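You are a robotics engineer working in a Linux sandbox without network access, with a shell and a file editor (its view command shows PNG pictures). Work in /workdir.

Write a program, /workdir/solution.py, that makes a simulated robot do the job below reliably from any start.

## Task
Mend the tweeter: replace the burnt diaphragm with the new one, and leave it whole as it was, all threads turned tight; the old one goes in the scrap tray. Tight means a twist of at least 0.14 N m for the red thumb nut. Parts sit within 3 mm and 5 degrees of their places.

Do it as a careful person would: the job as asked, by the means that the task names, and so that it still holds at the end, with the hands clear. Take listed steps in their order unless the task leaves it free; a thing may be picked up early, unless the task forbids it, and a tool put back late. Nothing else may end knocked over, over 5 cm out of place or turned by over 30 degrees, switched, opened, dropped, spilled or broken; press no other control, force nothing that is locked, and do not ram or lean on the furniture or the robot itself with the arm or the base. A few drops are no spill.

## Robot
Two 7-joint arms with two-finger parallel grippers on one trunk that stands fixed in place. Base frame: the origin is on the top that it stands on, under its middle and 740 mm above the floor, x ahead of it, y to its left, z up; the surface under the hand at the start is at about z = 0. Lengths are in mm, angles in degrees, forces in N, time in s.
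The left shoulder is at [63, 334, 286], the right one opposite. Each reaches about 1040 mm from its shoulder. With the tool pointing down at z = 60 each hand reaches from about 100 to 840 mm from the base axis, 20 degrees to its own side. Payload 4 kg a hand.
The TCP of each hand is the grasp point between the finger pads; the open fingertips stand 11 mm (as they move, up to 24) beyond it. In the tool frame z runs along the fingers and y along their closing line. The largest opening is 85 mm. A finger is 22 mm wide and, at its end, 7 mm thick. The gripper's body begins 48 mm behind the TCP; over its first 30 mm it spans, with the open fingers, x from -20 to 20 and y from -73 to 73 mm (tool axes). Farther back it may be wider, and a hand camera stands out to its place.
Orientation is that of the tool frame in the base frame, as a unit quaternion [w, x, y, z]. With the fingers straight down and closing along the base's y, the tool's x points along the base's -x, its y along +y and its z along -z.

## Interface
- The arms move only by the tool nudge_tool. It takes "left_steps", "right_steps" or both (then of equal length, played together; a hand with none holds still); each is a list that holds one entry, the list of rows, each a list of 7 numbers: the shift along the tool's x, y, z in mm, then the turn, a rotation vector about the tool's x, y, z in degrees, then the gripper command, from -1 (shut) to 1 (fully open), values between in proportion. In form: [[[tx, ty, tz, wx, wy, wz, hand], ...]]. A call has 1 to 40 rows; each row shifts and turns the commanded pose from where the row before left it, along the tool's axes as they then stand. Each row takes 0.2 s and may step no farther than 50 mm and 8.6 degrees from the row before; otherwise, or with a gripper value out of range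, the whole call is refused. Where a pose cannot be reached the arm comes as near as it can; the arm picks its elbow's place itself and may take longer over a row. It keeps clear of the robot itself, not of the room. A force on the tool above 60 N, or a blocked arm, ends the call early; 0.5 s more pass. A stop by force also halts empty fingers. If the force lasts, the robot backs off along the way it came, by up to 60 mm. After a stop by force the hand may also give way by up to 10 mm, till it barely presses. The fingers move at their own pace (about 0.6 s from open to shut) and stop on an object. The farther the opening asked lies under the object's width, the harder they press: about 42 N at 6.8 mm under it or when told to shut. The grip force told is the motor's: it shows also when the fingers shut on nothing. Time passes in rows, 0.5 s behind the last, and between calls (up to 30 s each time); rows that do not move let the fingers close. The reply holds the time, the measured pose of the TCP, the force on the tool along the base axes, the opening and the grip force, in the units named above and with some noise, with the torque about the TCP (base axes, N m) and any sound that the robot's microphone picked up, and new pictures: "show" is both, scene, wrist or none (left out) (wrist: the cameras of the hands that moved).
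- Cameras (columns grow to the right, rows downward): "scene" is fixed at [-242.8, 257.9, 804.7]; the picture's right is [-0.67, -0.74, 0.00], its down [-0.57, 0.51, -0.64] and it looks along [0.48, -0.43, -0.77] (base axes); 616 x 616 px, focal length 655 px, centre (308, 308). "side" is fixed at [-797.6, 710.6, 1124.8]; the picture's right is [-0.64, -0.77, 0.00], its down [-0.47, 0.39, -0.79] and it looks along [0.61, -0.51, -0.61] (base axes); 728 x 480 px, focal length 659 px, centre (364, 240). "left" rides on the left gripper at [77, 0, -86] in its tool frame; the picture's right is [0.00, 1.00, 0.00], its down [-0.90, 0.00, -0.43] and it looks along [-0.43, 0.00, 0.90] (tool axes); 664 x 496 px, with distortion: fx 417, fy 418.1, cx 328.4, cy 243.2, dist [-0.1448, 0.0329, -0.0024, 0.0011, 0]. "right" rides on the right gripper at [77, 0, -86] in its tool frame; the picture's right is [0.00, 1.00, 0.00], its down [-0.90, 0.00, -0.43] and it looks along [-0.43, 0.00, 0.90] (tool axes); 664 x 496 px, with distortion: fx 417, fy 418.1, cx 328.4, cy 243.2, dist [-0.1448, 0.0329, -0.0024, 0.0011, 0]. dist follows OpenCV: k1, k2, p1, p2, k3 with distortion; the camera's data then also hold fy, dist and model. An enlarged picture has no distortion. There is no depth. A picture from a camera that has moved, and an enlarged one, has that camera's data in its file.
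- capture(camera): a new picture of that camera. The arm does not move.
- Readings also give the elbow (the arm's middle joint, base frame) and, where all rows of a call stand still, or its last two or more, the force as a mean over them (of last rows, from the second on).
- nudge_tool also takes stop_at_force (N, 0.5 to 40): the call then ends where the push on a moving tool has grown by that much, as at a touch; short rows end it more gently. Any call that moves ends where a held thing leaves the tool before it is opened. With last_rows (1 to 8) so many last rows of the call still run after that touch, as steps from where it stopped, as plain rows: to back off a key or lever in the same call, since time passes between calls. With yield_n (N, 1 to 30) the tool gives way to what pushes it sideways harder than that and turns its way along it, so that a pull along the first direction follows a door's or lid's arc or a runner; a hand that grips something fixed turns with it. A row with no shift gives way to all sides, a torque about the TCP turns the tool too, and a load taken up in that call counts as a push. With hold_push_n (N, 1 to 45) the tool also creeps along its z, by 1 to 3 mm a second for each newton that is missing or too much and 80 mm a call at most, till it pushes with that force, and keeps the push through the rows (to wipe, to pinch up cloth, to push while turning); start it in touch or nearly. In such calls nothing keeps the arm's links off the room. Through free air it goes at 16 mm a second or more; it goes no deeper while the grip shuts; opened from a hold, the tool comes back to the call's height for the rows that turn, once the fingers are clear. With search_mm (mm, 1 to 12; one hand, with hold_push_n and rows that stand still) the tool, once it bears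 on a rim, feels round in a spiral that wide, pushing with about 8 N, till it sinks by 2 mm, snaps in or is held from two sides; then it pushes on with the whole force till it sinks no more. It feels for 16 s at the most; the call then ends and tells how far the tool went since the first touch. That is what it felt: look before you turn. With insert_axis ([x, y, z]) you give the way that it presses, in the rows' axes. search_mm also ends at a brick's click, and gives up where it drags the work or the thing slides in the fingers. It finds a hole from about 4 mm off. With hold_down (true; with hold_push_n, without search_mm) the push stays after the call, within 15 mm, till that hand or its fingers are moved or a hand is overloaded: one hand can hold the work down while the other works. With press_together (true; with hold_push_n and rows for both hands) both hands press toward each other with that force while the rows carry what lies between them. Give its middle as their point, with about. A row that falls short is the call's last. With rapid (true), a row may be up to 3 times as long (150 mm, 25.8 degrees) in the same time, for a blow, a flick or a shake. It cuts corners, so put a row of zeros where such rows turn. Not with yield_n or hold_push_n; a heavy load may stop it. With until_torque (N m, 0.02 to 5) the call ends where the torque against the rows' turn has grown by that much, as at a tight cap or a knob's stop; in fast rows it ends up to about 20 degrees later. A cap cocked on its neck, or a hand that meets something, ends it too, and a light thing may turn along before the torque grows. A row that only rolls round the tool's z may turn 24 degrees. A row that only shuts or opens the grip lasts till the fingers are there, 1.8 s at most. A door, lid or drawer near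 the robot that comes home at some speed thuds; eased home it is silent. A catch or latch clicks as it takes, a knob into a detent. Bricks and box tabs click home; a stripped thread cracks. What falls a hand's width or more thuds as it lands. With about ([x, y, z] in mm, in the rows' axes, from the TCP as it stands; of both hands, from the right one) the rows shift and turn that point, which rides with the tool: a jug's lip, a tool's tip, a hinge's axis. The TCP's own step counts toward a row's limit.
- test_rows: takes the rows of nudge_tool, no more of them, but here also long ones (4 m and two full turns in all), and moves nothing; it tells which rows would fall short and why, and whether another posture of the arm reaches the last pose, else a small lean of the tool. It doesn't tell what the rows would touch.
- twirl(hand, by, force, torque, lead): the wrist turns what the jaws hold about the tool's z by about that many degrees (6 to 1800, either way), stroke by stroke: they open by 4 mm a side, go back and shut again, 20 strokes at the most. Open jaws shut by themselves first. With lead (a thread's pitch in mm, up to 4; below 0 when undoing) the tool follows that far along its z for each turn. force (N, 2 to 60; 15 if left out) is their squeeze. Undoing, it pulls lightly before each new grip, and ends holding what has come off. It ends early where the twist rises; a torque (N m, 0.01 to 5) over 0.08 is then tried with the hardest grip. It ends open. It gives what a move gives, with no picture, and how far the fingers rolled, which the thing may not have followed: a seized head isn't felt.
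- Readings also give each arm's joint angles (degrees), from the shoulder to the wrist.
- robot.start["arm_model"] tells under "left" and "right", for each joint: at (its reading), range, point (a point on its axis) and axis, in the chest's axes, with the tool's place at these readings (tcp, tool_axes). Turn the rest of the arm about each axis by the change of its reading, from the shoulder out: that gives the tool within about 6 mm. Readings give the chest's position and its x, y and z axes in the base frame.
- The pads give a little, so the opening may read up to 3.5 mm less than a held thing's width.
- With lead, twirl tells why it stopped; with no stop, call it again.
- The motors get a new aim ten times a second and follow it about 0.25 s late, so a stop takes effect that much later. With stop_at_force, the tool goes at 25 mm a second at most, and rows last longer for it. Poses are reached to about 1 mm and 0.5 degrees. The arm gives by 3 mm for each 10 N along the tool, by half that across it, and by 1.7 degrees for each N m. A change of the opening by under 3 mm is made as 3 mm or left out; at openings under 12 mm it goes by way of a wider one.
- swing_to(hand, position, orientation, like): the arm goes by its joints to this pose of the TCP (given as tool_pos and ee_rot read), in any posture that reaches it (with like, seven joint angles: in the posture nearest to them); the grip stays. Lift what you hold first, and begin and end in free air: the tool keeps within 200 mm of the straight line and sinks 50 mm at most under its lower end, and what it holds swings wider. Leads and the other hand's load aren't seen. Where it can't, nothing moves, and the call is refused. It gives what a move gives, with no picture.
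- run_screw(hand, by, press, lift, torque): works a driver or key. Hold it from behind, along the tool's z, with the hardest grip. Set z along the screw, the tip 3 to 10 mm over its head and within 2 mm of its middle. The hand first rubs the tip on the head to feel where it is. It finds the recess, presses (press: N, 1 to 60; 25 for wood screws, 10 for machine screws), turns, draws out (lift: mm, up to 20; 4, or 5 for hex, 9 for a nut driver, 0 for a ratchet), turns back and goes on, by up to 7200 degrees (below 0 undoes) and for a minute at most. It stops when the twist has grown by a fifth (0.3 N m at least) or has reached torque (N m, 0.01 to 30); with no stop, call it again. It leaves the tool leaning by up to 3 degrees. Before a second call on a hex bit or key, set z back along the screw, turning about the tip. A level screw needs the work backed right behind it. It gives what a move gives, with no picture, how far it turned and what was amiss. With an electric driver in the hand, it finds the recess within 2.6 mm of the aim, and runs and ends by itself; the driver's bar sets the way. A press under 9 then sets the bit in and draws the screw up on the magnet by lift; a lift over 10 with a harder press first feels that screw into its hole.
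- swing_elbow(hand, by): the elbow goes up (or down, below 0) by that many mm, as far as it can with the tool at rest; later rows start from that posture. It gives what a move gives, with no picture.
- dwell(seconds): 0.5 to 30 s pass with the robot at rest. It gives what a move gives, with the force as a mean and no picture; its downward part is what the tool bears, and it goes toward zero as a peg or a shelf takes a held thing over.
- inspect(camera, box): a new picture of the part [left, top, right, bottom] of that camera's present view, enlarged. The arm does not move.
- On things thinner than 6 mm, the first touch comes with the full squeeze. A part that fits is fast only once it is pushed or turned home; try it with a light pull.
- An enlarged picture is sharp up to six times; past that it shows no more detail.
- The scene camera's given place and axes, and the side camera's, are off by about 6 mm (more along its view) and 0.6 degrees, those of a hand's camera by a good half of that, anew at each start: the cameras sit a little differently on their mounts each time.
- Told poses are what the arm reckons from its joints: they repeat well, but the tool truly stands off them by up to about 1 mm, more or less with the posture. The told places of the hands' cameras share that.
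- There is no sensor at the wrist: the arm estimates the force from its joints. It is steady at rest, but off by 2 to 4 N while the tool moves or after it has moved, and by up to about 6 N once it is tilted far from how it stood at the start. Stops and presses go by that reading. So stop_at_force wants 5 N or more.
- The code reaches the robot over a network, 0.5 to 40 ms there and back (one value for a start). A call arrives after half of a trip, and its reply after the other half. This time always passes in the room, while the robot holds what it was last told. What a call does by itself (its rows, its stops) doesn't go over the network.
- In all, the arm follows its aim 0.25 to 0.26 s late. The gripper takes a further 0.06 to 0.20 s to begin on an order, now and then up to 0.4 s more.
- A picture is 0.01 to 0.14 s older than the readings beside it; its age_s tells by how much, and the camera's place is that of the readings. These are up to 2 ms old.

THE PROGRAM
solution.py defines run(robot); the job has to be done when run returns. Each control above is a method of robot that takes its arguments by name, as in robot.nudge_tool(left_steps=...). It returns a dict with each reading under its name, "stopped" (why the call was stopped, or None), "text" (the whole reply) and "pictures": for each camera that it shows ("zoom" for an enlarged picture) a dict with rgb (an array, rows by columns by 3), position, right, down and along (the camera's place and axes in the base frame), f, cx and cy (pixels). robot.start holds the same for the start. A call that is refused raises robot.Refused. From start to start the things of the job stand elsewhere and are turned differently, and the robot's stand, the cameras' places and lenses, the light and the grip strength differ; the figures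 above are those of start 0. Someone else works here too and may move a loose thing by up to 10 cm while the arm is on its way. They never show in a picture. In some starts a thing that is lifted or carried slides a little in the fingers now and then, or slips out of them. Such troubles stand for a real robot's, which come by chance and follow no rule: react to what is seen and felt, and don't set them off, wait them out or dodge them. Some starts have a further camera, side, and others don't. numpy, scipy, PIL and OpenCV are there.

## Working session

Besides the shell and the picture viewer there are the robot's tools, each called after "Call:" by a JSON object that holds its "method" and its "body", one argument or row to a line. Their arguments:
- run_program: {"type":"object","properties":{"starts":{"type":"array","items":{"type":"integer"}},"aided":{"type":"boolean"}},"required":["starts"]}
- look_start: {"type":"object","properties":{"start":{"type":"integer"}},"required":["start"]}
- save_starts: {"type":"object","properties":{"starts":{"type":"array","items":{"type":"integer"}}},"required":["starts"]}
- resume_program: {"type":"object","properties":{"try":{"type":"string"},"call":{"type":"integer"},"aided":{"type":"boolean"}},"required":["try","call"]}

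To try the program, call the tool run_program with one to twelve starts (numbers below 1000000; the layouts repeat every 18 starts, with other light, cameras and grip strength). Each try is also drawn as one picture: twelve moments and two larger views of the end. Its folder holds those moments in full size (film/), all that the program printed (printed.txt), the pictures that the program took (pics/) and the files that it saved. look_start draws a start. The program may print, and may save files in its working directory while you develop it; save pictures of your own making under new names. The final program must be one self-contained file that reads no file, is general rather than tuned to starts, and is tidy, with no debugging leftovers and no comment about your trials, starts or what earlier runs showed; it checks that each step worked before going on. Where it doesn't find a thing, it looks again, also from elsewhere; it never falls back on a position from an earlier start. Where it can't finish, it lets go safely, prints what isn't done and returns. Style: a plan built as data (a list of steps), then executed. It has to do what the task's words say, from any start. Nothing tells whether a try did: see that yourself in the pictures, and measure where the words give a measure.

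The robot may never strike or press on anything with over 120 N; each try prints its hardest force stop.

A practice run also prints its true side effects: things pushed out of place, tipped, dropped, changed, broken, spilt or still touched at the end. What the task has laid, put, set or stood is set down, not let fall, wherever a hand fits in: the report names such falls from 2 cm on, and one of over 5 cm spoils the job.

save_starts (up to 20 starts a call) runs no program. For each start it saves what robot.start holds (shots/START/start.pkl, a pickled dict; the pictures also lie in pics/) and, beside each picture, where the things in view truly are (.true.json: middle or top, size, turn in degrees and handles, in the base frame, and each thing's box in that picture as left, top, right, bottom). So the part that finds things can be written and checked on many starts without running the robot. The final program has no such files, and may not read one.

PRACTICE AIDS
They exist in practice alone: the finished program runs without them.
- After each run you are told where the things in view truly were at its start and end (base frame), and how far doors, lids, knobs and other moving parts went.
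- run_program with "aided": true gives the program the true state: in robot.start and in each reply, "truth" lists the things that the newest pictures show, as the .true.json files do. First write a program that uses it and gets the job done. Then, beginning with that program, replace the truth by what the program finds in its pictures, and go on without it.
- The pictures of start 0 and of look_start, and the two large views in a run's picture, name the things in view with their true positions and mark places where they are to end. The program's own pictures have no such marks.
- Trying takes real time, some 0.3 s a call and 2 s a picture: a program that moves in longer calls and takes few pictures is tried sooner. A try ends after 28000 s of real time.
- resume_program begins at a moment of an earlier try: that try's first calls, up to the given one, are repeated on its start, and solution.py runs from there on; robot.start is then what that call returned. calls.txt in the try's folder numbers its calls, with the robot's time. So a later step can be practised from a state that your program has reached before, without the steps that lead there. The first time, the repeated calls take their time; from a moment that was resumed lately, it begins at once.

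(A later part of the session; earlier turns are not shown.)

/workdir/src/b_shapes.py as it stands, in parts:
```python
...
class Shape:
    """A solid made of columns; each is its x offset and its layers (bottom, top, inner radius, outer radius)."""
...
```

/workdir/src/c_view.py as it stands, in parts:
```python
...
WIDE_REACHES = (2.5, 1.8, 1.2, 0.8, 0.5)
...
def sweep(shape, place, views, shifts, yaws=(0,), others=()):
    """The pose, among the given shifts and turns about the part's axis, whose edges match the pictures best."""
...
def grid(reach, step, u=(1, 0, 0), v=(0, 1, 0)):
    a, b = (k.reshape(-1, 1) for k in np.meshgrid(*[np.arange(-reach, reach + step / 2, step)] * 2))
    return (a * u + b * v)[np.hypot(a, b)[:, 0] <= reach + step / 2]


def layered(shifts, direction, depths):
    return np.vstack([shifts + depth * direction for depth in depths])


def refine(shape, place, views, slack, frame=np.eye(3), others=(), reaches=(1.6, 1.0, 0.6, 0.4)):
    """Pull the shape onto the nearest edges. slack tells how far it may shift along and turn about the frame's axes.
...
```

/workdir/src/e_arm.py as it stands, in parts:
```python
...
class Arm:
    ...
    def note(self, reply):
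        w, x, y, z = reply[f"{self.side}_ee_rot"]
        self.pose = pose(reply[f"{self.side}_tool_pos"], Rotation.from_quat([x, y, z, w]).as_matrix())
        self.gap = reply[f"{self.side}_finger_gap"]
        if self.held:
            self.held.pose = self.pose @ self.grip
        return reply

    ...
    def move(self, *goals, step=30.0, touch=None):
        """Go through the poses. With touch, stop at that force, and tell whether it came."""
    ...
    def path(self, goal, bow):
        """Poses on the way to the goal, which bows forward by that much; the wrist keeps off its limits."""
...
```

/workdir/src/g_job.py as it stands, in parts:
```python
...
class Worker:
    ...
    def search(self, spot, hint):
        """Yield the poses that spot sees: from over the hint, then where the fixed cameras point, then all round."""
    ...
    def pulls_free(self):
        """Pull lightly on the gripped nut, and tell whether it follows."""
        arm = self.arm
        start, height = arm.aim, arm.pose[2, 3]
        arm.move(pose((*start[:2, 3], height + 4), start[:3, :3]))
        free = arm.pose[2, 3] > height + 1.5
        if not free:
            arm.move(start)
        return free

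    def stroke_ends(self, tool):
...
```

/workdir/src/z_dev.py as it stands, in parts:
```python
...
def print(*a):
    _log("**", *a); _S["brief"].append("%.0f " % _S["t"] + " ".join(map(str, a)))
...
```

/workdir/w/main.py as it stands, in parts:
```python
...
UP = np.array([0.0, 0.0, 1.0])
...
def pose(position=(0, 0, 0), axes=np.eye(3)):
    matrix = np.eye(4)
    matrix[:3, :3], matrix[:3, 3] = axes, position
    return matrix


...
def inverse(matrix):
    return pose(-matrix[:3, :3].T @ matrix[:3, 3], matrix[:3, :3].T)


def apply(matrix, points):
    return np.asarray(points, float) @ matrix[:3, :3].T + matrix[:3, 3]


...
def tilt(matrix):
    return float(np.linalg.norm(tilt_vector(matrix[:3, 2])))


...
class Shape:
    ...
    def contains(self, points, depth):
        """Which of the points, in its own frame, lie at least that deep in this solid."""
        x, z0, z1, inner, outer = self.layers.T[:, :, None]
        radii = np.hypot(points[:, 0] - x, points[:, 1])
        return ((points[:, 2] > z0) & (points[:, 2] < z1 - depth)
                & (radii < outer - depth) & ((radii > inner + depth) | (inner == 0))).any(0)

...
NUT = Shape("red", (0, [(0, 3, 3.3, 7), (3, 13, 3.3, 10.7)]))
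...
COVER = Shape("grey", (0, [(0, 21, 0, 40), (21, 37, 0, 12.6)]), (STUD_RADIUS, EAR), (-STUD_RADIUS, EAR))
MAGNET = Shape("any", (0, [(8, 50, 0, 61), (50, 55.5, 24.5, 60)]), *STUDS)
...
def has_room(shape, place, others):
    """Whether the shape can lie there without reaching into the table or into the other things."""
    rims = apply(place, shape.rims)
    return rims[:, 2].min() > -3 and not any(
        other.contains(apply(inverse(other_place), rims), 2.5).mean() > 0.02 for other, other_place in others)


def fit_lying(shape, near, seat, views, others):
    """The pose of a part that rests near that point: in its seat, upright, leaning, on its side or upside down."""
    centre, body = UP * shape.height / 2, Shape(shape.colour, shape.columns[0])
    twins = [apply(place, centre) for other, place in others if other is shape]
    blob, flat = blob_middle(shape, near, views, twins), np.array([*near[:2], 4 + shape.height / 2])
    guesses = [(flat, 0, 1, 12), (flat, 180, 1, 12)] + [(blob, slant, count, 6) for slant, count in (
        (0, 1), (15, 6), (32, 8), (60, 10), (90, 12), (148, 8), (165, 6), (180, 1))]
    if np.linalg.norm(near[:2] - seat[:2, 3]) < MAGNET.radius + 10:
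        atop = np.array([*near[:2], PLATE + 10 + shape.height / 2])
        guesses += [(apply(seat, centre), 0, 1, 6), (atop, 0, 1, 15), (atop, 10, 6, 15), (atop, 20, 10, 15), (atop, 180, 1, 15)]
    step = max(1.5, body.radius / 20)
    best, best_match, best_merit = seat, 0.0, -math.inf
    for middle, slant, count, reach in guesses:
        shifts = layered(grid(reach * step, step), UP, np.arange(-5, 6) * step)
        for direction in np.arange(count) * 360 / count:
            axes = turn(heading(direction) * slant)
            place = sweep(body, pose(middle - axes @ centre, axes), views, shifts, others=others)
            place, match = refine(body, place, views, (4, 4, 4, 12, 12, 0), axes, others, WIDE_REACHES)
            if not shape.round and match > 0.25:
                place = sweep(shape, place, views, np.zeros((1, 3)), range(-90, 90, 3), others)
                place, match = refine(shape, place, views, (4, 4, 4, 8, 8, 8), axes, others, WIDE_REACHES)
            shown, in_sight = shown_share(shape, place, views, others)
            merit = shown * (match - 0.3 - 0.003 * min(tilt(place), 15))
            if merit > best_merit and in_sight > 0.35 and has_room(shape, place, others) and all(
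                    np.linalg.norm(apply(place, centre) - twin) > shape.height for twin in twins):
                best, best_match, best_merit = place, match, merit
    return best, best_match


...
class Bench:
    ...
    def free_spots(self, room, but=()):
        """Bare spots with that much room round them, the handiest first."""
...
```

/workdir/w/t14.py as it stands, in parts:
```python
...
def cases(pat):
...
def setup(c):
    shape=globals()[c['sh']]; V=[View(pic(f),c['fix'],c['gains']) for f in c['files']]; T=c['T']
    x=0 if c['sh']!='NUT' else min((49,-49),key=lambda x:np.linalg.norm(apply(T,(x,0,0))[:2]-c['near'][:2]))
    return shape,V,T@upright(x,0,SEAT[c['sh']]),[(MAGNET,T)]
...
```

View /workdir/runs/023_start54/film.png

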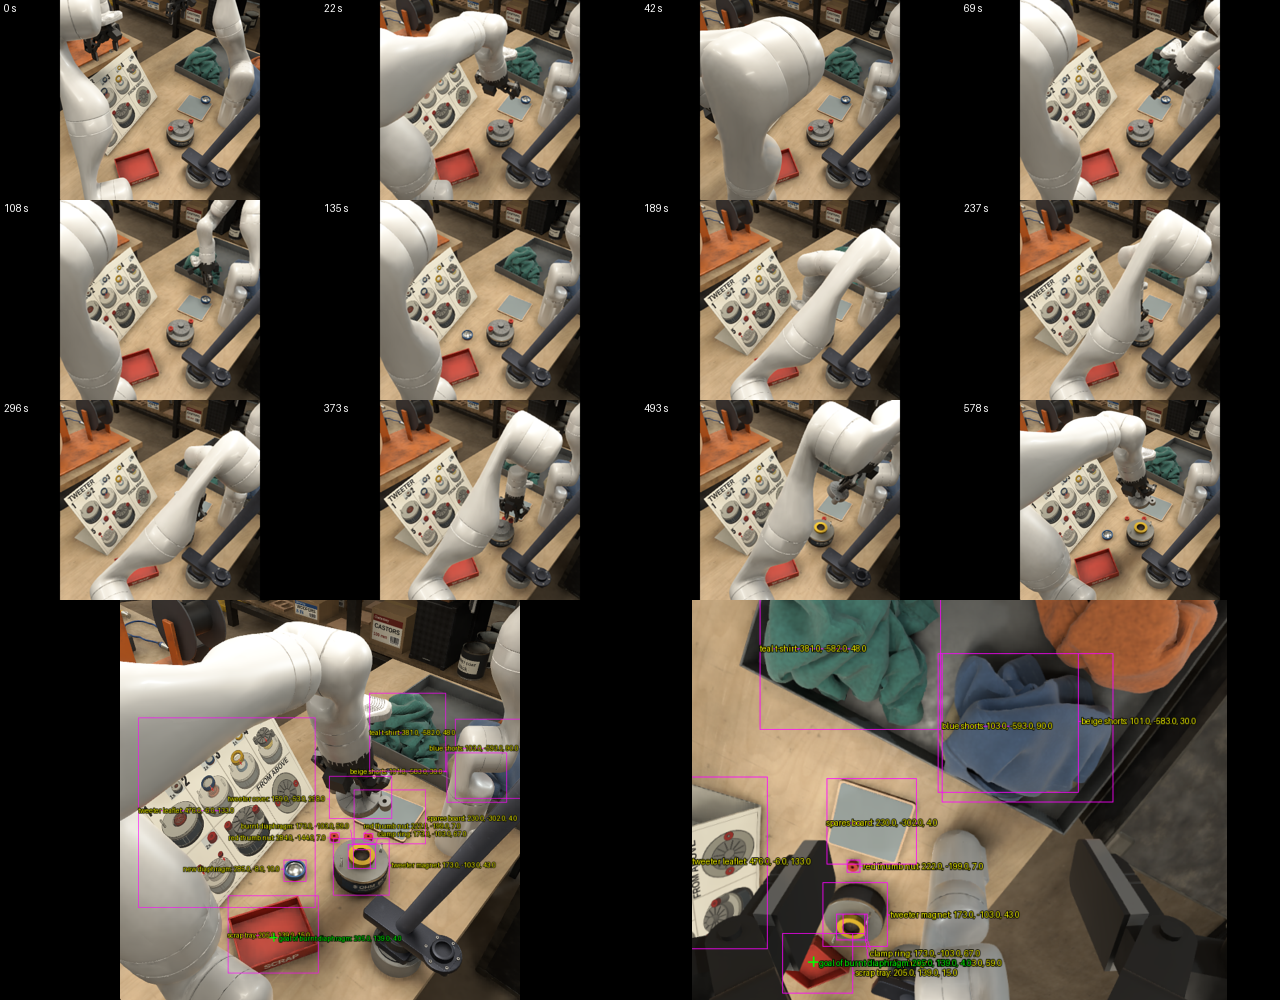

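View /workdir/runs/023_start54/map.png

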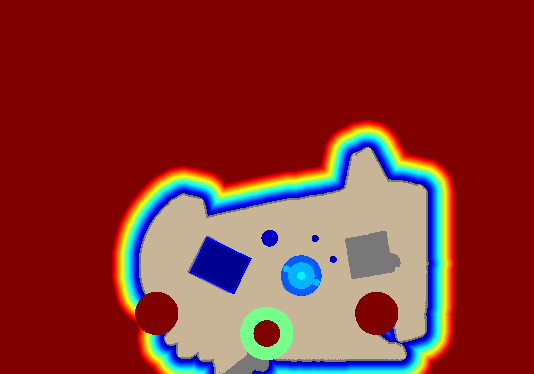

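```bash
cd /workdir; python3 - <<'EOF'
import re,glob
for f in sorted(glob.glob('runs/02[23]_start*/log.txt')):
    L=open(f).read().split('\n'); step=''
    out=[]
    for i,l in enumerate(L):
        m=re.search(r'\*\* (\d+)\. ',l)
        if m: step=m.group(1)
        if ' pull ' in l:
            free='True' in l
            a,b=(L[i-2],L[i-1]) if free else (L[i-3],L[i-2])
            def p(x):
                v=[float(k) for k in re.findall(r'-?\d+\.?\d*',x.split('nudge')[1])]
                return v[3],v[6],v[-1]
            try:
                (z0,f0,q),(z1,f1,_)=p(a),p(b)
                out.append(f"{step}{'T' if free else 'F'} dz{z1-z0:.1f} F{f1:.0f} q{q:.0f}")
            except Exception as e: pass
    print(f.split('/')[1], ' | '.join(out[:16]))
EOF
```

```text
022_start10 4F dz0.1 F-7 q-117 | 4T dz2.9 F-2 q30 | 5F dz0.0 F-10 q-121 | 5T dz5.4 F-1 q14 | 12F dz0.1 F-13 q144 | 13F dz0.1 F-11 q114
022_start12 4F dz0.0 F-9 q-116 | 4T dz4.2 F-0 q32 | 5F dz0.0 F-7 q-124 | 5T dz3.9 F-1 q24 | 12F dz0.1 F-11 q117
022_start3 4F dz0.5 F-10 q105 | 4T dz4.4 F-1 q-30 | 5F dz0.0 F-14 q96 | 5T dz4.1 F-1 q-23 | 12F dz0.0 F-12 q-154 | 13F dz0.0 F-13 q-97
022_start5 4F dz0.4 F-9 q118 | 4T dz4.2 F-3 q-27 | 5F dz0.1 F-10 q114 | 5T dz4.0 F-3 q-23 | 12F dz0.0 F-11 q-154 | 13F dz0.0 F-8 q-112
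022_start7 4F dz0.3 F-11 q-122 | 4T dz5.6 F-0 q26 | 5F dz0.0 F-8 q-128 | 5T dz4.1 F-0 q23 | 12F dz1.3 F-11 q142 | 13F dz0.1 F-6 q119
022_start9 4F dz0.0 F-8 q-103 | 4T dz3.0 F1 q47 | 5F dz0.0 F-7 q-114 | 5T dz3.8 F-0 q36 | 12F dz0.1 F-13 q174 | 13F dz0.3 F-13 q172
023_start12 4F dz0.0 F-8 q-116 | 4T dz3.4 F-0 q31 | 5F dz0.0 F-7 q-128 | 5T dz4.3 F-2 q22 | 12F dz0.1 F-9 q148 | 13F dz0.1 F-12 q120
023_start54 4F dz0.0 F-11 q-113 | 4T dz4.3 F-0 q28 | 5F dz0.0 F-8 q-126 | 5T dz3.9 F-0 q15 | 5F dz0.6 F-1 q-126 | 5T dz2.1 F-0 q-125
023_start55 4F dz0.0 F-9 q98 | 4T dz3.9 F1 q-23 | 5F dz0.0 F-10 q104 | 5T dz3.5 F1 q-27 | 5T dz3.9 F2 q97 | 12F dz0.1 F-12 q-169 | 13F dz0.1 F-13 q-101
023_start56 4F dz0.0 F-5 q109 | 4T dz3.7 F1 q-26 | 5F dz0.1 F-10 q109 | 5T dz5.0 F-0 q-26 | 12F dz0.1 F-9 q-162 | 13F dz0.1 F-11 q-104
023_start58 4F dz0.0 F-6 q-117 | 4T dz2.9 F0 q28 | 4F dz0.0 F-2 q-116 | 4F dz1.0 F0 q-116 | 4F dz1.0 F-0 q-117 | 4F dz0.9 F0 q-117 | 4F dz1.1 F0 q-118 | 4F dz0.7 F-0 q-120 | 4F dz0.8 F-1 q-120 | 4F dz0.2 F-1 q-116 | 4F dz1.0 F-1 q-117 | 4F dz0.8 F1 q-118 | 4F dz1.1 F-0 q-118 | 4F dz0.9 F0 q-116 | 4F dz0.6 F-0 q-117 | 4F dz0.9 F-1 q-118
023_start59 4F dz0.0 F-10 q114 | 4T dz4.6 F-1 q-29 | 5F dz0.0 F-8 q112 | 5T dz3.8 F0 q-25 | 5T dz3.3 F1 q106 | 12F dz0.0 F-8 q-121 | 13F dz0.1 F-12 q-109
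023_start61 4F dz0.0 F-10 q-121 | 4T dz5.0 F1 q24 | 4T dz5.6 F0 q-118 | 5F dz0.0 F-8 q-128 | 5T dz4.0 F-0 q22 | 5T dz5.3 F2 q-128 | 12F dz0.1 F-9 q142 | 13F dz0.0 F-7 q117
023_start62 4F dz0.1 F-13 q-112 | 4T dz4.7 F-1 q23 | 5F dz0.1 F-12 q-125 | 5T dz4.3 F-0 q25 | 12F dz0.1 F-12 q147 | 13F dz0.1 F-10 q110
023_start67 4F dz0.0 F-10 q121 | 4T dz4.6 F-2 q-24 | 4T dz6.3 F-2 q116 | 5F dz0.0 F-9 q108 | 5T dz4.3 F-2 q-25 | 12F dz0.1 F-11 q-162 | 13F dz0.0 F-11 q-108
023_start71 4F dz0.0 F-6 q95 | 4T dz2.6 F-1 q-18 | 5F dz0.0 F-10 q106 | 5T dz4.7 F-2 q-24 | 12F dz0.1 F-12 q-161 | 13F dz0.2 F-12 q-102
```

```bash
cd /workdir; grep -v "nudge\|pic \|calib\|refine" runs/023_start12/log.txt | awk '$1>=420 && $1<=530' | cut -c1-200 | head -70; sed -n '/def set_aside/,/def recover/p' src/g_job.py
```

```text
 423.0 #208 **   DROPPED burnt diaphragm
 425.2 #210  >find burnt diaphragm
 425.2 #210  >examine burnt diaphragm [235.33, -158.53, 50.39] yaw 76.1 tilt 0.2
 427.6 #212   approach left [ 232.4 -149.   150.5] twist -0 lean 0
 431.8 #215   approach left [ 245.2 -157.2  150.5] twist -101 lean 0
 431.8 #216   lying OLD_DIAPHRAGM from [ 235.4 -158.5   63.5] [235.68, -158.82, 72.3] yaw -90.7 tilt 177.3 match 0.59
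 431.8 #216       TRUE burnt diaphragm [235.0, -159.0, 59.0] -104.0 1 [49.0, 69.0]
 431.8 #216 **     found [236.0, -159.0, 64.0] tilt 177 
 454.9 #218   approach left [216.1 131.6 329. ] twist 73 lean 25
 454.9 #219   spot_tray [('1.41', [276.0, 154.0, 0.0], 112)]
 454.9 #219  >reach_for burnt diaphragm
 454.9 #219   arm_to_take left usual left [125, 119]
 460.7 #221   approach left [ 239.  -162.9   80.4] twist 15 lean 32
 460.7 #221  >measure burnt diaphragm [235.68, -158.82, 72.3] yaw -90.7 tilt 177.3
 460.7 #222       TRUE burnt diaphragm [235.0, -159.0, 59.0] -104.0 1 [49.0, 69.0]
 460.7 #222  >find burnt diaphragm
 460.7 #222  >examine burnt diaphragm [235.68, -158.82, 72.3] yaw -90.7 tilt 177.3
 463.7 #224   approach left [ 233.  -149.1  150.5] twist -0 lean 0
 467.8 #227   approach left [ 245.8 -157.2  150.5] twist -101 lean 0
 467.8 #228   lying OLD_DIAPHRAGM from [ 236.  -158.5   63.5] [235.88, -158.76, 72.97] yaw -94.0 tilt 176.3 match 0.51
 467.8 #228       TRUE burnt diaphragm [235.0, -159.0, 59.0] -104.0 1 [49.0, 69.0]
 467.8 #228 **     found [236.0, -158.0, 64.0] tilt 176 
 467.8 #228   arm_to_take left usual left [124, 117]
 493.4 #230   approach left [ 240.7 -155.3   80.6] twist 104 lean 32
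 493.4 #230  >measure burnt diaphragm [235.88, -158.76, 72.97] yaw -94.0 tilt 176.3
 493.4 #231       TRUE burnt diaphragm [235.0, -159.0, 59.0] -104.0 1 [49.0, 69.0]
 493.4 #231  >find burnt diaphragm
 493.4 #231  >examine burnt diaphragm [235.88, -158.76, 72.97] yaw -94.0 tilt 176.3
 499.0 #233   approach left [ 233.3 -148.9  150.5] twist -0 lean 0
 503.1 #236   approach left [ 246.1 -157.1  150.5] twist -101 lean 0
 503.1 #237   lying OLD_DIAPHRAGM from [ 236.3 -158.4   63.5] [236.35, -158.82, 48.78] yaw 0.0 tilt 1.5 match 0.89
 503.1 #237       TRUE burnt diaphragm [235.0, -159.0, 59.0] -104.0 1 [49.0, 69.0]
 503.1 #237 **     found [236.0, -159.0, 57.0] tilt 0 seated
 523.0 #239   approach left [ 236.4 -158.8   79.6] twist -34 lean 0
 523.0 #239  >measure burnt diaphragm [236.35, -158.82, 48.78] yaw 0.0 tilt 0.0
 523.0 #240       TRUE burnt diaphragm [235.0, -159.0, 59.0] -104.0 1 [49.0, 69.0]
    def set_aside(self):
        """Put the held part on a bare spot, upright or as near to that as the wrist allows."""
        arm, part = self.arm, self.arm.held
        wanted = arm.held_lean()
        lean = next((float(np.clip(angle, LEAST_LEAN, MOST_LEAN)) for angle, slack in (
            (wanted, 28), (wanted - math.copysign(90, wanted), 6), (wrap(wanted + 180), 30))
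            if LEAST_LEAN - slack <= angle <= MOST_LEAN + slack), 0.0)
        leaning = abs(lean) > 20 or abs(wanted) > 45
        room = part.shape.radius + (34 if leaning else 20 if part.shape is NUT else 14)
        spots = [spot for spot in self.bench.free_spots(room, but=[part])
                 if all(290 < np.linalg.norm(spot - each.shoulder[:2]) < 640 for each in (arm, self.main))
                 and np.linalg.norm(spot - self.bench.tweeter[:2, 3]) > MAGNET.radius + room + 18 * leaning]
        if not spots:
            self.bench.add(self.overview(self.bench.tweeter[:3, 3]), self.bench.tweeter[:3, 3], 450)
            raise Trouble(f"no room to put the {part.name} down")
        points = [np.array([*spot, 0]) for spot in (spots[:300:10] if leaning else spots[:40:4])]
        twists = range(-40, 41, 20) if leaning else range(-120, 121, 20)
        self.set_down([(arm.carrying(point, tool_axes(arm.outward(point) + twist, lean)), 0.3 * rank)
                       for rank, point in enumerate(points) for twist in twists], 0)

    def recover(self, trouble):
```

```bash
cd /workdir; grep -l "lying.pkl" w/*.py; cat w/t12.py w/t14.py | head -100; cat w/dv.py; ls -la w/lying.pkl
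```

```text
w/t14.py
import sys,re; sys.path.insert(0,'w')
from dv import *
from multiprocessing import Pool
def cases(pat):
    out=[]
    for d in sorted(glob.glob(pat)):
        L=open(d+'/log.txt').read().split('\n'); cal=[l for l in L if ' calib ' in l][3]; pm=picmap(d)
        fix=np.array(eval(re.search(r'calib (\[.*?\])',cal).group(1))); n=0
        gains=white_balance(pic([f for f in pm.values() if f.endswith(('left','right'))][0]))
        for i,l in enumerate(L):
            if '>check_grip' in l:
                m=re.search(r'at (\[.*?\]) yaw (\S+)',l); C=upright(*eval(m.group(1)),float(m.group(2)))
                k=int(L[i+1].split()[1][1:]); sh=[x for x in L[i:i+6] if 'refine' in x][0].split()[3]
                n+=sh=='COVER'
                if sh!='COVER' or n<3: out.append((d[-2:],k,sh,pm[k],fix,gains,C))
    return out
def fit(shape,believed,view,frame):
    middle=apply(believed,UP*shape.height/2)
    spin,yaws=(0,(0,)) if shape.round else (3,range(-9,10,3))
    slid=sweep(shape,believed,[view],layered(np.arange(-9,9.1,.5)[:,None]*frame[:,0],frame[:,1],(-1,-.5,0,.5,1)),yaws)
    fits=[(*refine(shape,p,[view],(3,1,.1,.1,.1,spin),frame),c) for p,c in ((believed,0),(slid,0.02))]
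    for pitch in range(-24,25,6):
        axes=turn(frame[:,1]*pitch)@believed[:3,:3]
        place=pose(middle-axes[:,2]*shape.height/2,axes)
        place=sweep(shape,place,[view],grid(9,.6,frame[:,0],frame[:,2]),yaws)
        fits.append((*refine(shape,place,[view],(4,1,4,.1,6 if pitch else .1,spin),frame),0.12 if pitch else 0.07))
    k=max(range(len(fits)),key=lambda k:fits[k][1]-fits[k][2])
    return fits[k][0],fits[k][1],k,[round(f[1],2) for f in fits[:2]]+[round(fits[6][1],2),round(max(f[1] for f in fits[2:]),2)]
def one(c):
    s,k,sh,f,fix,gains,C=c; v=View(pic(f),fix,gains); shape=globals()[sh]
    y=unit(v.axes[:,0]*(1,1,0)); frame=np.c_[np.cross(y,-UP),y,-UP]
    p,m,j,ms=fit(shape,C,v,frame); o='%s %3d %-4s %s t%.0f h%d %s'%(s,k,sh[:4],(frame.T@(p-C)[:3,3]).round(1),tilt(p),j,ms)
    o=o.ljust(68)
    for dx,dz,dp in ((0,3,0),(3,-5,0),(0,2,8)):
        mid=apply(p,UP*shape.height/2); ax=turn(frame[:,1]*dp)@p[:3,:3]
        B=pose(mid-ax[:,2]*shape.height/2+dx*frame[:,0]+dz*frame[:,2],ax)
        q,m,j,ms=fit(shape,B,v,frame); o+=('| %s t%.0f'%((frame.T@(q-p)[:3,3]).round(1)[::2],tilt(q))).ljust(19)
    return o
if __name__=='__main__':
    with Pool(os.cpu_count()) as P: print('\n'.join(sorted(P.map(one,cases('runs/011_*')),key=lambda l:l[7:11])))
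import sys,re,time; sys.path.insert(0,'w')
from dv import *
from multiprocessing import Pool
def arr(s): return np.array([float(x) for x in s.replace(',',' ').split()])
def cases(pat):
    out=[]
    for d in sorted(glob.glob(pat)):
        L=open(d+'/log.txt').read().split('\n'); pm=picmap(d); fix={'left':np.zeros(6),'right':np.zeros(6)}; gains={}; pics=[]; T=None; seen=set()
        for i,l in enumerate(L):
            if '    pic' in l:
                k=int(l.split()[1][1:]); cam=re.search(r"'camera': '(\w+)'",l).group(1); pics.append((k,cam))
                if cam in fix and cam not in gains and 'capture' in l: gains[cam]=white_balance(pic(pm[k]))
            if ' calib ' in l:
                fix[cam]=np.array(eval(re.search(r'calib (\[.*?\])',l).group(1))); m=re.search(r'\] (\[.*?\]) yaw (\S+)',l)
                if len(gains)==1: T=upright(*eval(m.group(1)),float(m.group(2)))
            m=re.search(r'lying (\w+) from \[(.*?)\] (\[.*?\]) yaw (\S+) tilt (\S+) match (\S+)',l)
            if m:
                near=arr(m.group(2)); tr=[]
                for x in L[i+1:i+4]:
                    t=re.search(r'TRUE [a-z ]+ (\[.*?\]) (\S+) (\S+)',x)
                    if not t: break
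                    tr.append((np.array(eval(t.group(1))),float(t.group(3))))
                tr=min(tr,key=lambda t:np.linalg.norm(t[0][:2]-near[:2])) if tr else None
                key=(m.group(1),tuple((near[:2]//25)),None if tr is None else tr[1])
                if key in seen: continue
                seen.add(key)
                out.append(dict(d=d,k=pics[-1][0],sh=m.group(1),near=near,files=[pm[k] for k,_ in pics[-2:]],fix=fix[cam].copy(),gains=gains.get(cam,np.ones(3)),T=T,tr=tr,old=(float(m.group(5)),float(m.group(6)))))
    return out
SEAT={'COVER':56,'RING':61,'NUT':78,'NEW_DIAPHRAGM':49,'OLD_DIAPHRAGM':49}
def setup(c):
    shape=globals()[c['sh']]; V=[View(pic(f),c['fix'],c['gains']) for f in c['files']]; T=c['T']
    x=0 if c['sh']!='NUT' else min((49,-49),key=lambda x:np.linalg.norm(apply(T,(x,0,0))[:2]-c['near'][:2]))
    return shape,V,T@upright(x,0,SEAT[c['sh']]),[(MAGNET,T)]
def one(c):
    shape,V,seat,others=setup(c); t=time.process_time()
    p,m=fit_lying(shape,c['near'],seat,V,others); tr=c['tr']; mid=apply(p,UP*shape.height/2)
    there=tr is not None and np.linalg.norm(tr[0][:2]-c['near'][:2])<30
    good=there and np.linalg.norm(mid-tr[0])<5 and abs(tilt(p)-tr[1])<5
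    tag=('ok' if good else 'BAD') if there else 'none'
    return tag,m,'%s %s#%d %s near %s old t%.0f m%.2f | new %s t%.0f m%.2f | true %s  %.0fs'%(tag,c['d'][-2:],c['k'],c['sh'][:4],c['near'].round(),*c['old'],mid.round(),tilt(p),m,tr and (tr[0].tolist(),tr[1]),time.process_time()-t)
if __name__=='__main__':
    C=cases('runs/012_*'); pickle.dump(C,open('w/lying.pkl','wb'))
    T=[c for c in C if c['tr'] is not None and np.linalg.norm(c['tr'][0][:2]-c['near'][:2])<30]; N=[c for c in C if not any(c is t for t in T)]
    print(len(T),len(N))
    with Pool(2) as P: R=P.map(one,T+N[::max(1,len(N)//14)],1)
    print('\n'.join(l for t,m,l in R if t=='BAD' or (t=='ok' and (m<.65 or 'COVE' in l)) or (t=='none' and m>.3)))
    print('ok',sum(t=='ok' for t,m,l in R),[round(m,2) for t,m,l in R if t=='none'])
import sys,json,glob,os,pickle
import numpy as np,cv2
np.set_printoptions(precision=2,suppress=True,linewidth=200)
src=''.join(open(f).read() for f in sorted(glob.glob('/workdir/src/[a-y]_*.py')))
open('/workdir/w/main.py','w').write(src)
sys.path.insert(0,'/workdir/w')
from main import *
def pic(f):
    if not f.endswith('.png'): f+='.png'
    d=json.load(open(f[:-4]+'.json')); d['rgb']=cv2.imread(f)[...,::-1].copy(); return d
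def draw(view,items,s=2,im=None):
    if im is None: im=cv2.resize(np.ascontiguousarray(view.picture['rgb'][...,::-1]),None,fx=s,fy=s,interpolation=cv2.INTER_CUBIC)
    for shape,place,*o in items:
        p,n=shown_edges(shape,place,view,o[0] if o else ())
        for u in view.project(apply(place,p)):
            cv2.circle(im,tuple(int(round(x)) for x in ((u+0.5)*s-0.5)*16),16,(0,255,0),-1,cv2.LINE_AA,4)
    return im
def crop(im,view,P,r,s=2,out=600):
    u=(view.project(P)+.5)*s; h=r*view.scale(P)*s
    M=np.array([[out/2/h,0,out/2-u[0]*out/2/h],[0,out/2/h,out/2-u[1]*out/2/h]])
    return cv2.warpAffine(im,M,(out,out),flags=cv2.INTER_CUBIC)
def mont(ims,cols,f):
    H=max(i.shape[0] for i in ims);W=max(i.shape[1] for i in ims)
    M=np.zeros(((len(ims)+cols-1)//cols*H,cols*W,3),np.uint8)
    for k,i in enumerate(ims): M[k//cols*H:k//cols*H+i.shape[0],k%cols*W:k%cols*W+i.shape[1]]=i
    cv2.imwrite(f,M)
def picmap(d):
    fs=sorted(f[:-5] for f in glob.glob(d+'/pics/*.json') if not f.endswith('.true.json') and '/000_' not in f)
    fs.sort(key=lambda f:int(f.split('/')[-1].split('_')[0]))
    ks=[int(l.split()[1][1:]) for l in open(d+'/log.txt') if '    pic' in l]
    return dict(zip(ks,fs))
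-rw-r--r-- 1 agent agent 77518 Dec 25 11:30 w/lying.pkl
```

```bash
cd /workdir; python3 - <<'EOF'
def sub(path, old, new):
    s = open(path).read()
    assert s.count(old) == 1, (path, old, s.count(old))
    open(path, "w").write(s.replace(old, new))
G="src/g_job.py"
sub("src/e_arm.py", '''        self.gap = reply[f"{self.side}_finger_gap"]
''', '''        self.gap, self.load = reply[f"{self.side}_finger_gap"], -reply[f"{self.side}_wrist_force"][2]
''')
sub(G, '''        """Pull lightly on the gripped nut, and tell whether it follows."""
        arm = self.arm
        start, height = arm.aim, arm.pose[2, 3]
        arm.move(pose((*start[:2, 3], height + 4), start[:3, :3]))
        free = arm.pose[2, 3] > height + 1.5
        if not free:
            arm.move(start)
        return free
''', '''        """Pull on the gripped nut till it either follows or is felt to hold, and tell whether it followed."""
        arm = self.arm
        start, height = arm.aim, arm.pose[2, 3]
        for pull in (4, 6, 8):
            arm.move(pose((*start[:2, 3], height + pull), start[:3, :3]))
            followed, holds = arm.pose[2, 3] - height, arm.load > 4.5
            if followed > (3 if holds else 1.5):
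                return True
            if holds:
                break
        arm.move(start)
        return False
''')
sub(G, '''    def set_aside(self):
        """Put the held part on a bare spot, upright or as near to that as the wrist allows."""
        arm, part = self.arm, self.arm.held
''', '''    def spots(self, part, margin, arms, stretch=0.0):
        """The bare spots in the arms' reach that leave that margin round the part, the handiest first."""
        spots = self.bench.free_spots(part.shape.radius + margin, but=[part])
        for arm in arms:
            spots = spots[abs(np.linalg.norm(spots - arm.shoulder[:2], axis=1) - 465) < 175 + stretch]
        return spots

    def spots_for(self, part, leaning):
        """Where to put the part. A spot is kept for the bulky cover; on a crowded table less room has to do."""
        cover, arms = self.parts["cover"], (self.arm, self.main)
        margin = 34 if leaning else 20 if part.shape is NUT else 14
        kept = self.spots(cover, 16, [self.main])[:1] if cover.seated else []
        for share_of_margin, stretch in ((1, 0), (0.7, 25), (0.4, 50), (0.15, 90)):
            spots = self.spots(part, share_of_margin * margin, arms, stretch)
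            if leaning and not stretch:
                spots = spots[np.linalg.norm(spots - self.bench.tweeter[:2, 3], axis=1)
                              > MAGNET.radius + part.shape.radius + margin + 18]
            for spot in kept if stretch < 50 else []:
                spots = spots[np.linalg.norm(spots - spot, axis=1) > COVER.radius + part.shape.radius + 20]
            if len(spots):
                break
        return spots

    def set_aside(self):
        """Put the held part on a bare spot, upright or as near to that as the wrist allows."""
        arm, part = self.arm, self.arm.held
''')
sub(G, '''        room = part.shape.radius + (34 if leaning else 20 if part.shape is NUT else 14)
        spots = [spot for spot in self.bench.free_spots(room, but=[part])
                 if all(290 < np.linalg.norm(spot - each.shoulder[:2]) < 640 for each in (arm, self.main))
                 and np.linalg.norm(spot - self.bench.tweeter[:2, 3]) > MAGNET.radius + room + 18 * leaning]
        if not spots:
''', '''        spots = self.spots_for(part, leaning)
        if not len(spots):
''')
EOF
cat > w/t21.py <<'EOF'
import sys,re,time,inspect; sys.path.insert(0,'w')
import t14
from t14 import *
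import main
src=inspect.getsource(main.fit_lying).replace("            if merit > best_merit and","            REC.append((place,match,shown,in_sight,has_room(shape, place, others)))\n            if merit > best_merit and")
main.REC=[]; exec(src,main.__dict__)
def one(c):
    shape,V,seat,others=setup(c); main.REC.clear()
    main.fit_lying(shape,c['near'],seat,V,others)
    return c,list(main.REC)
if __name__=='__main__':
    C=[c for p in ('012','014','020','022','023') for c in cases(f'runs/{p}_*')]
    T=[c for c in C if c['tr'] is not None and np.linalg.norm(c['tr'][0][:2]-c['near'][:2])<30 and not (c['sh']=='NEW_DIAPHRAGM' and c['k']<70)]
    print(len(T),flush=True)
    with Pool(2) as P: R=P.map(one,T,1)
    pickle.dump(R,open('w/cands.pkl','wb'))
EOF
export OMP_NUM_THREADS=1 OPENBLAS_NUM_THREADS=1; timeout 3000 python3 w/t21.py
```

```text
192
Still running in the background as job /tmp/bash_jobs.1000/113515d194c6 (pid 9005).
```

```bash
cd /workdir; cat > w/t22.py <<'EOF'
import sys; sys.path.insert(0,'w')
from dv import *
import main
R=pickle.load(open('w/cands.pkl','rb'))
def ev(merit,show=False):
    ok=0; bad=[]
    for c,rec in R:
        shape=getattr(main,c['sh']); tr=c['tr']
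        good=lambda p:np.linalg.norm(apply(p,UP*shape.height/2)-tr[0])<6 and abs(tilt(p)-tr[1])<6
        rec=[r for r in rec if r[3]>.35 and r[4]]
        if not rec: continue
        b=max(rec,key=lambda r:merit(r[2],r[1],tilt(r[0])))
        if good(b[0]): ok+=1
        else:
            g=[r for r in rec if good(r[0])]
            bad.append((c['d'][5:],c['k'],c['sh'][:4],'got t%.0f m%.2f n%d'%(tilt(b[0]),b[1],b[2]),'true t%.0f'%tr[1],tr[0].tolist(),['m%.2f n%d'%(r[1],r[2]) for r in sorted(g,key=lambda r:-r[1])[:2]]))
    if show:
        for b in bad: print('  ',*b)
    return ok
print(len(R))
print('now',ev(lambda n,m,t:n*(m-.3-.003*min(t,15)),True))
for p in (1,.75,.5,.25,0):
    print(p,[ev(lambda n,m,t:n**p*(m-b-.003*min(t,15))) for b in (.2,.3,.4,.5)])
EOF
python3 w/t22.py
```

```text
192
   012_start39 363 COVE got t163 m0.10 n649 true t145 [449.0, -378.0, 73.0] []
   012_start39 372 COVE got t61 m0.13 n498 true t145 [584.0, -111.0, 75.0] []
   012_start39 378 COVE got t89 m0.16 n624 true t146 [590.0, -169.0, 74.0] []
   012_start39 384 COVE got t148 m0.19 n707 true t146 [320.0, -407.0, 74.0] []
   012_start39 395 COVE got t147 m0.18 n683 true t146 [667.0, -218.0, 75.0] []
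   012_start39 401 COVE got t165 m0.17 n688 true t147 [628.0, 41.0, 74.0] []
   012_start39 407 COVE got t90 m0.12 n523 true t148 [651.0, -228.0, 74.0] []
   012_start39 416 COVE got t163 m0.18 n701 true t148 [574.0, 64.0, 74.0] []
   012_start43 282 NEW_ got t1 m0.60 n807 true t180 [176.0, -163.0, 70.0] ['m0.64 n782', 'm0.64 n785']
   012_start45 261 RING got t63 m0.16 n547 true t0 [295.0, -51.0, 15.0] []
   014_start115 208 NUT got t6 m0.70 n213 true t0 [232.0, -62.0, 7.0] ['m0.70 n209', 'm0.69 n210']
   014_start119 205 OLD_ got t177 m0.60 n789 true t2 [429.0, -96.0, 59.0] ['m0.46 n572', 'm0.38 n574']
   020_start135 220 NEW_ got t92 m0.26 n631 true t90 [274.0, 4.0, 25.0] []
   020_start135 232 NEW_ got t96 m0.30 n675 true t90 [274.0, 4.0, 25.0] ['m0.17 n694']
   023_start12 216 OLD_ got t177 m0.60 n763 true t1 [235.0, -159.0, 59.0] ['m0.34 n574']
now 177
1 [177, 177, 177, 178]
0.75 [177, 177, 178, 178]
0.5 [177, 178, 178, 178]
0.25 [178, 178, 178, 178]
0 [178, 178, 178, 178]
```

```bash
cd /workdir; cat > w/t23.py <<'EOF'
import sys; sys.path.insert(0,'w')
from t14 import *
R=pickle.load(open('w/cands.pkl','rb'))
for c,rec in R:
    shape,V,seat,others=setup(c); tr=c['tr']
    if np.linalg.norm(tr[0]-apply(seat,UP*shape.height/2))>8 or shape is NUT: continue
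    body=Shape(shape.colour,shape.columns[0]); o=''
    for step,reach,reaches in ((1.5,6,WIDE_REACHES),(1.5,6,WIDE_REACHES[2:]),(.6,6,WIDE_REACHES),(.6,6,(1.6,1,.6,.4)),(.6,6,WIDE_REACHES[2:])):
        p=sweep(body,pose(seat[:3,3]),V,layered(grid(reach*step,step),UP,np.arange(-5,6)*step),others=others)
        q,m=refine(body,p,V,(4,4,4,12,12,0),np.eye(3),others,reaches)
        o+=' | z%.1f>%.1f t%.0f m%.2f'%(p[2,3]-seat[2,3],q[2,3]-seat[2,3],tilt(q),m)
    print(c['d'][5:],c['k'],c['sh'][:4],'t%.0f'%tr[1],o)
EOF
python3 w/t23.py
```

```text
012_start36 228 OLD_ t2  | z1.5>0.2 t2 m0.89 | z1.5>0.2 t2 m0.89 | z0.0>0.2 t2 m0.89 | z0.0>0.2 t2 m0.89 | z0.0>0.2 t2 m0.89
012_start37 245 NEW_ t1  | z0.0>0.3 t2 m0.95 | z0.0>0.3 t2 m0.95 | z0.0>0.3 t2 m0.95 | z0.0>0.3 t2 m0.95 | z0.0>0.3 t2 m0.95
012_start38 167 COVE t0  | z-1.5>-0.9 t2 m0.65 | z-1.5>-1.0 t1 m0.64 | z-1.8>-1.0 t2 m0.65 | z-1.8>-0.9 t1 m0.63 | z-1.8>-0.9 t1 m0.62
012_start39 254 RING t6  | z4.5>3.3 t6 m0.88 | z4.5>3.3 t6 m0.89 | z3.0>3.3 t6 m0.88 | z3.0>3.3 t6 m0.87 | z3.0>3.3 t6 m0.89
012_start40 155 COVE t0  | z-1.5>-0.3 t2 m0.60 | z-1.5>-0.3 t2 m0.60 | z-0.6>-0.3 t2 m0.60 | z-0.6>-0.2 t2 m0.60 | z-0.6>-0.2 t2 m0.60
012_start41 167 COVE t0  | z-1.5>-0.5 t1 m0.71 | z-1.5>-0.5 t1 m0.71 | z-1.2>-0.4 t1 m0.72 | z-1.2>-0.3 t1 m0.71 | z-1.2>-0.4 t1 m0.71
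012_start47 155 COVE t0  | z0.0>0.1 t1 m0.68 | z0.0>0.2 t1 m0.68 | z-0.6>0.1 t1 m0.68 | z-0.6>-0.0 t1 m0.67 | z-0.6>0.0 t1 m0.67
012_start50 219 NEW_ t1  | z0.0>0.6 t2 m0.95 | z0.0>0.6 t2 m0.96 | z0.6>0.6 t2 m0.96 | z0.6>0.6 t2 m0.95 | z0.6>0.6 t2 m0.95
012_start52 155 COVE t0  | z-1.5>-0.9 t2 m0.74 | z-1.5>-0.9 t2 m0.73 | z-0.6>-0.8 t2 m0.73 | z-0.6>-0.7 t1 m0.73 | z-0.6>-0.7 t1 m0.75
014_start116 157 COVE t0  | z-1.5>-1.4 t1 m0.66 | z-1.5>-1.4 t1 m0.66 | z-0.6>-1.4 t1 m0.67 | z-0.6>-1.4 t1 m0.66 | z-0.6>-1.3 t1 m0.66
014_start116 193 RING t7  | z3.0>2.4 t7 m0.94 | z3.0>2.4 t7 m0.95 | z3.0>2.4 t7 m0.95 | z3.0>2.3 t7 m0.94 | z3.0>2.4 t7 m0.95
014_start116 245 NEW_ t1  | z0.0>-0.2 t1 m0.97 | z0.0>-0.2 t1 m0.97 | z-0.6>-0.2 t1 m0.97 | z-0.6>-0.2 t1 m0.97 | z-0.6>-0.2 t1 m0.97
014_start117 227 OLD_ t4  | z1.5>1.2 t2 m0.77 | z1.5>1.2 t2 m0.77 | z1.2>1.2 t2 m0.77 | z1.2>1.2 t2 m0.75 | z1.2>1.2 t2 m0.77
014_start118 206 NEW_ t0  | z0.0>0.4 t0 m0.93 | z0.0>0.4 t0 m0.93 | z0.0>0.4 t0 m0.93 | z0.0>0.4 t0 m0.94 | z0.0>0.4 t0 m0.93
014_start119 205 OLD_ t2  | z1.5>-0.9 t3 m0.89 | z1.5>-0.9 t3 m0.89 | z-1.2>-0.9 t3 m0.89 | z-1.2>-0.9 t3 m0.89 | z-1.2>-0.9 t3 m0.89
022_start10 156 COVE t0  | z0.0>-0.0 t1 m0.73 | z0.0>-0.0 t1 m0.73 | z0.0>-0.0 t1 m0.73 | z0.0>-0.0 t1 m0.72 | z0.0>-0.0 t1 m0.73
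022_start10 186 RING t0  | z0.0>-0.1 t0 m0.97 | z0.0>-0.1 t0 m0.97 | z0.0>-0.1 t0 m0.97 | z0.0>-0.1 t0 m0.97 | z0.0>-0.1 t0 m0.97
022_start10 216 OLD_ t0  | z0.0>-0.0 t1 m0.89 | z0.0>-0.0 t1 m0.89 | z-0.6>-0.0 t1 m0.89 | z-0.6>-0.0 t1 m0.89 | z-0.6>-0.0 t1 m0.89
022_start12 194 COVE t0  | z0.0>-0.1 t1 m0.65 | z0.0>-0.1 t1 m0.66 | z-1.2>-0.2 t1 m0.66 | z-1.2>-0.1 t1 m0.65 | z-1.2>-0.2 t1 m0.67
022_start12 224 RING t0  | z0.0>-0.1 t0 m0.99 | z0.0>-0.1 t0 m0.99 | z0.0>-0.1 t0 m0.99 | z0.0>-0.2 t0 m0.99 | z0.0>-0.1 t0 m0.99
022_start12 254 OLD_ t1  | z0.0>0.3 t1 m0.90 | z0.0>0.3 t1 m0.90 | z0.6>0.3 t1 m0.90 | z0.6>0.3 t1 m0.91 | z0.6>0.3 t1 m0.90
022_start3 156 COVE t0  | z0.0>-0.0 t0 m0.68 | z0.0>0.0 t0 m0.69 | z0.0>-0.0 t0 m0.68 | z0.0>0.0 t0 m0.68 | z0.0>-0.0 t0 m0.68
022_start3 186 RING t0  | z-1.5>-0.5 t0 m0.98 | z-1.5>-0.5 t0 m0.98 | z-0.6>-0.5 t0 m0.98 | z-0.6>-0.5 t0 m0.98 | z-0.6>-0.5 t0 m0.98
022_start3 216 OLD_ t0  | z-1.5>-0.1 t1 m0.87 | z-1.5>-0.1 t1 m0.88 | z-0.6>-0.0 t1 m0.88 | z-0.6>-0.0 t1 m0.88 | z-0.6>-0.0 t1 m0.87
022_start5 156 COVE t0  | z0.0>0.4 t2 m0.60 | z0.0>0.4 t2 m0.60 | z0.0>0.5 t2 m0.60 | z0.0>0.5 t2 m0.60 | z0.0>0.4 t2 m0.60
022_start5 186 RING t0  | z1.5>1.0 t1 m0.68 | z1.5>0.9 t1 m0.70 | z1.8>1.0 t1 m0.69 | z1.8>1.0 t1 m0.69 | z1.8>1.0 t1 m0.69
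022_start5 216 OLD_ t1  | z0.0>0.4 t1 m0.81 | z0.0>0.4 t1 m0.81 | z0.0>0.4 t1 m0.81 | z0.0>0.3 t1 m0.79 | z0.0>0.4 t1 m0.81
022_start7 199 COVE t0  | z0.0>-0.5 t1 m0.67 | z0.0>-0.5 t1 m0.66 | z-1.2>-0.6 t1 m0.66 | z-1.2>-1.0 t1 m0.65 | z-1.2>-1.0 t1 m0.65
022_start7 229 RING t0  | z0.0>-0.8 t1 m0.96 | z0.0>-0.8 t1 m0.96 | z0.0>-0.8 t1 m0.96 | z0.0>-0.8 t1 m0.96 | z0.0>-0.8 t1 m0.96
022_start7 259 OLD_ t1  | z1.5>0.2 t0 m0.87 | z1.5>0.2 t0 m0.86 | z0.0>0.2 t0 m0.87 | z0.0>0.2 t0 m0.87 | z0.0>0.2 t0 m0.87
022_start9 156 COVE t0  | z0.0>-0.9 t1 m0.68 | z0.0>-0.9 t1 m0.68 | z-1.8>-1.0 t1 m0.68 | z-1.8>-1.0 t1 m0.69 | z-1.8>-1.0 t1 m0.68
022_start9 186 RING t0  | z0.0>0.3 t1 m0.96 | z0.0>0.3 t1 m0.96 | z0.6>0.3 t1 m0.96 | z0.6>0.3 t1 m0.96 | z0.6>0.3 t1 m0.96
022_start9 216 OLD_ t1  | z-1.5>-0.0 t2 m0.86 | z-1.5>-0.0 t2 m0.87 | z0.0>-0.0 t2 m0.87 | z0.0>-0.0 t2 m0.87 | z0.0>-0.0 t2 m0.87
023_start12 156 COVE t0  | z-3.0>-1.2 t2 m0.64 | z-3.0>-1.2 t2 m0.64 | z-1.8>-1.1 t2 m0.64 | z-1.8>-1.2 t2 m0.65 | z-1.8>-1.1 t2 m0.64
023_start12 186 RING t0  | z0.0>-0.1 t0 m0.95 | z0.0>-0.1 t0 m0.95 | z-0.6>-0.2 t0 m0.95 | z-0.6>-0.1 t0 m0.94 | z-0.6>-0.2 t0 m0.95
023_start12 216 OLD_ t1  | z0.0>-0.8 t3 m0.87 | z0.0>-0.9 t2 m0.87 | z-1.2>-0.9 t3 m0.87 | z-1.2>-0.8 t3 m0.85 | z-1.2>-0.9 t2 m0.87
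```

```bash
cd /workdir; cat > w/t24.py <<'EOF'
import sys; sys.path.insert(0,'w')
from dv import *
import main
R=pickle.load(open('w/cands.pkl','rb'))
def room(shape,place,T,depth):
    rims=apply(place,shape.rims)
    return rims[:,2].min()>-3 and not MAGNET.contains(apply(inverse(T),rims),depth).mean()>0.02
for depth in (2.5,3,3.5,4,5):
  out=[]
  for p,b0 in ((1,.3),(.5,.4)):
    ok=0
    for c,rec in R:
        shape=getattr(main,c['sh']); tr=c['tr']
        rec=[r for r in rec if r[3]>.35 and room(shape,r[0],c['T'],depth)]
        if not rec: continue
        b=max(rec,key=lambda r:r[2]**p*(r[1]-b0-.003*min(tilt(r[0]),15)))
        ok+=np.linalg.norm(apply(b[0],UP*shape.height/2)-tr[0])<6 and abs(tilt(b[0])-tr[1])<6
    out.append(ok)
  print(depth,out)
EOF
python3 w/t24.py
```

```text
2.5 [np.int64(177), np.int64(178)]
3 [np.int64(179), np.int64(180)]
3.5 [np.int64(179), np.int64(180)]
4 [np.int64(178), np.int64(179)]
5 [np.int64(178), np.int64(179)]
```

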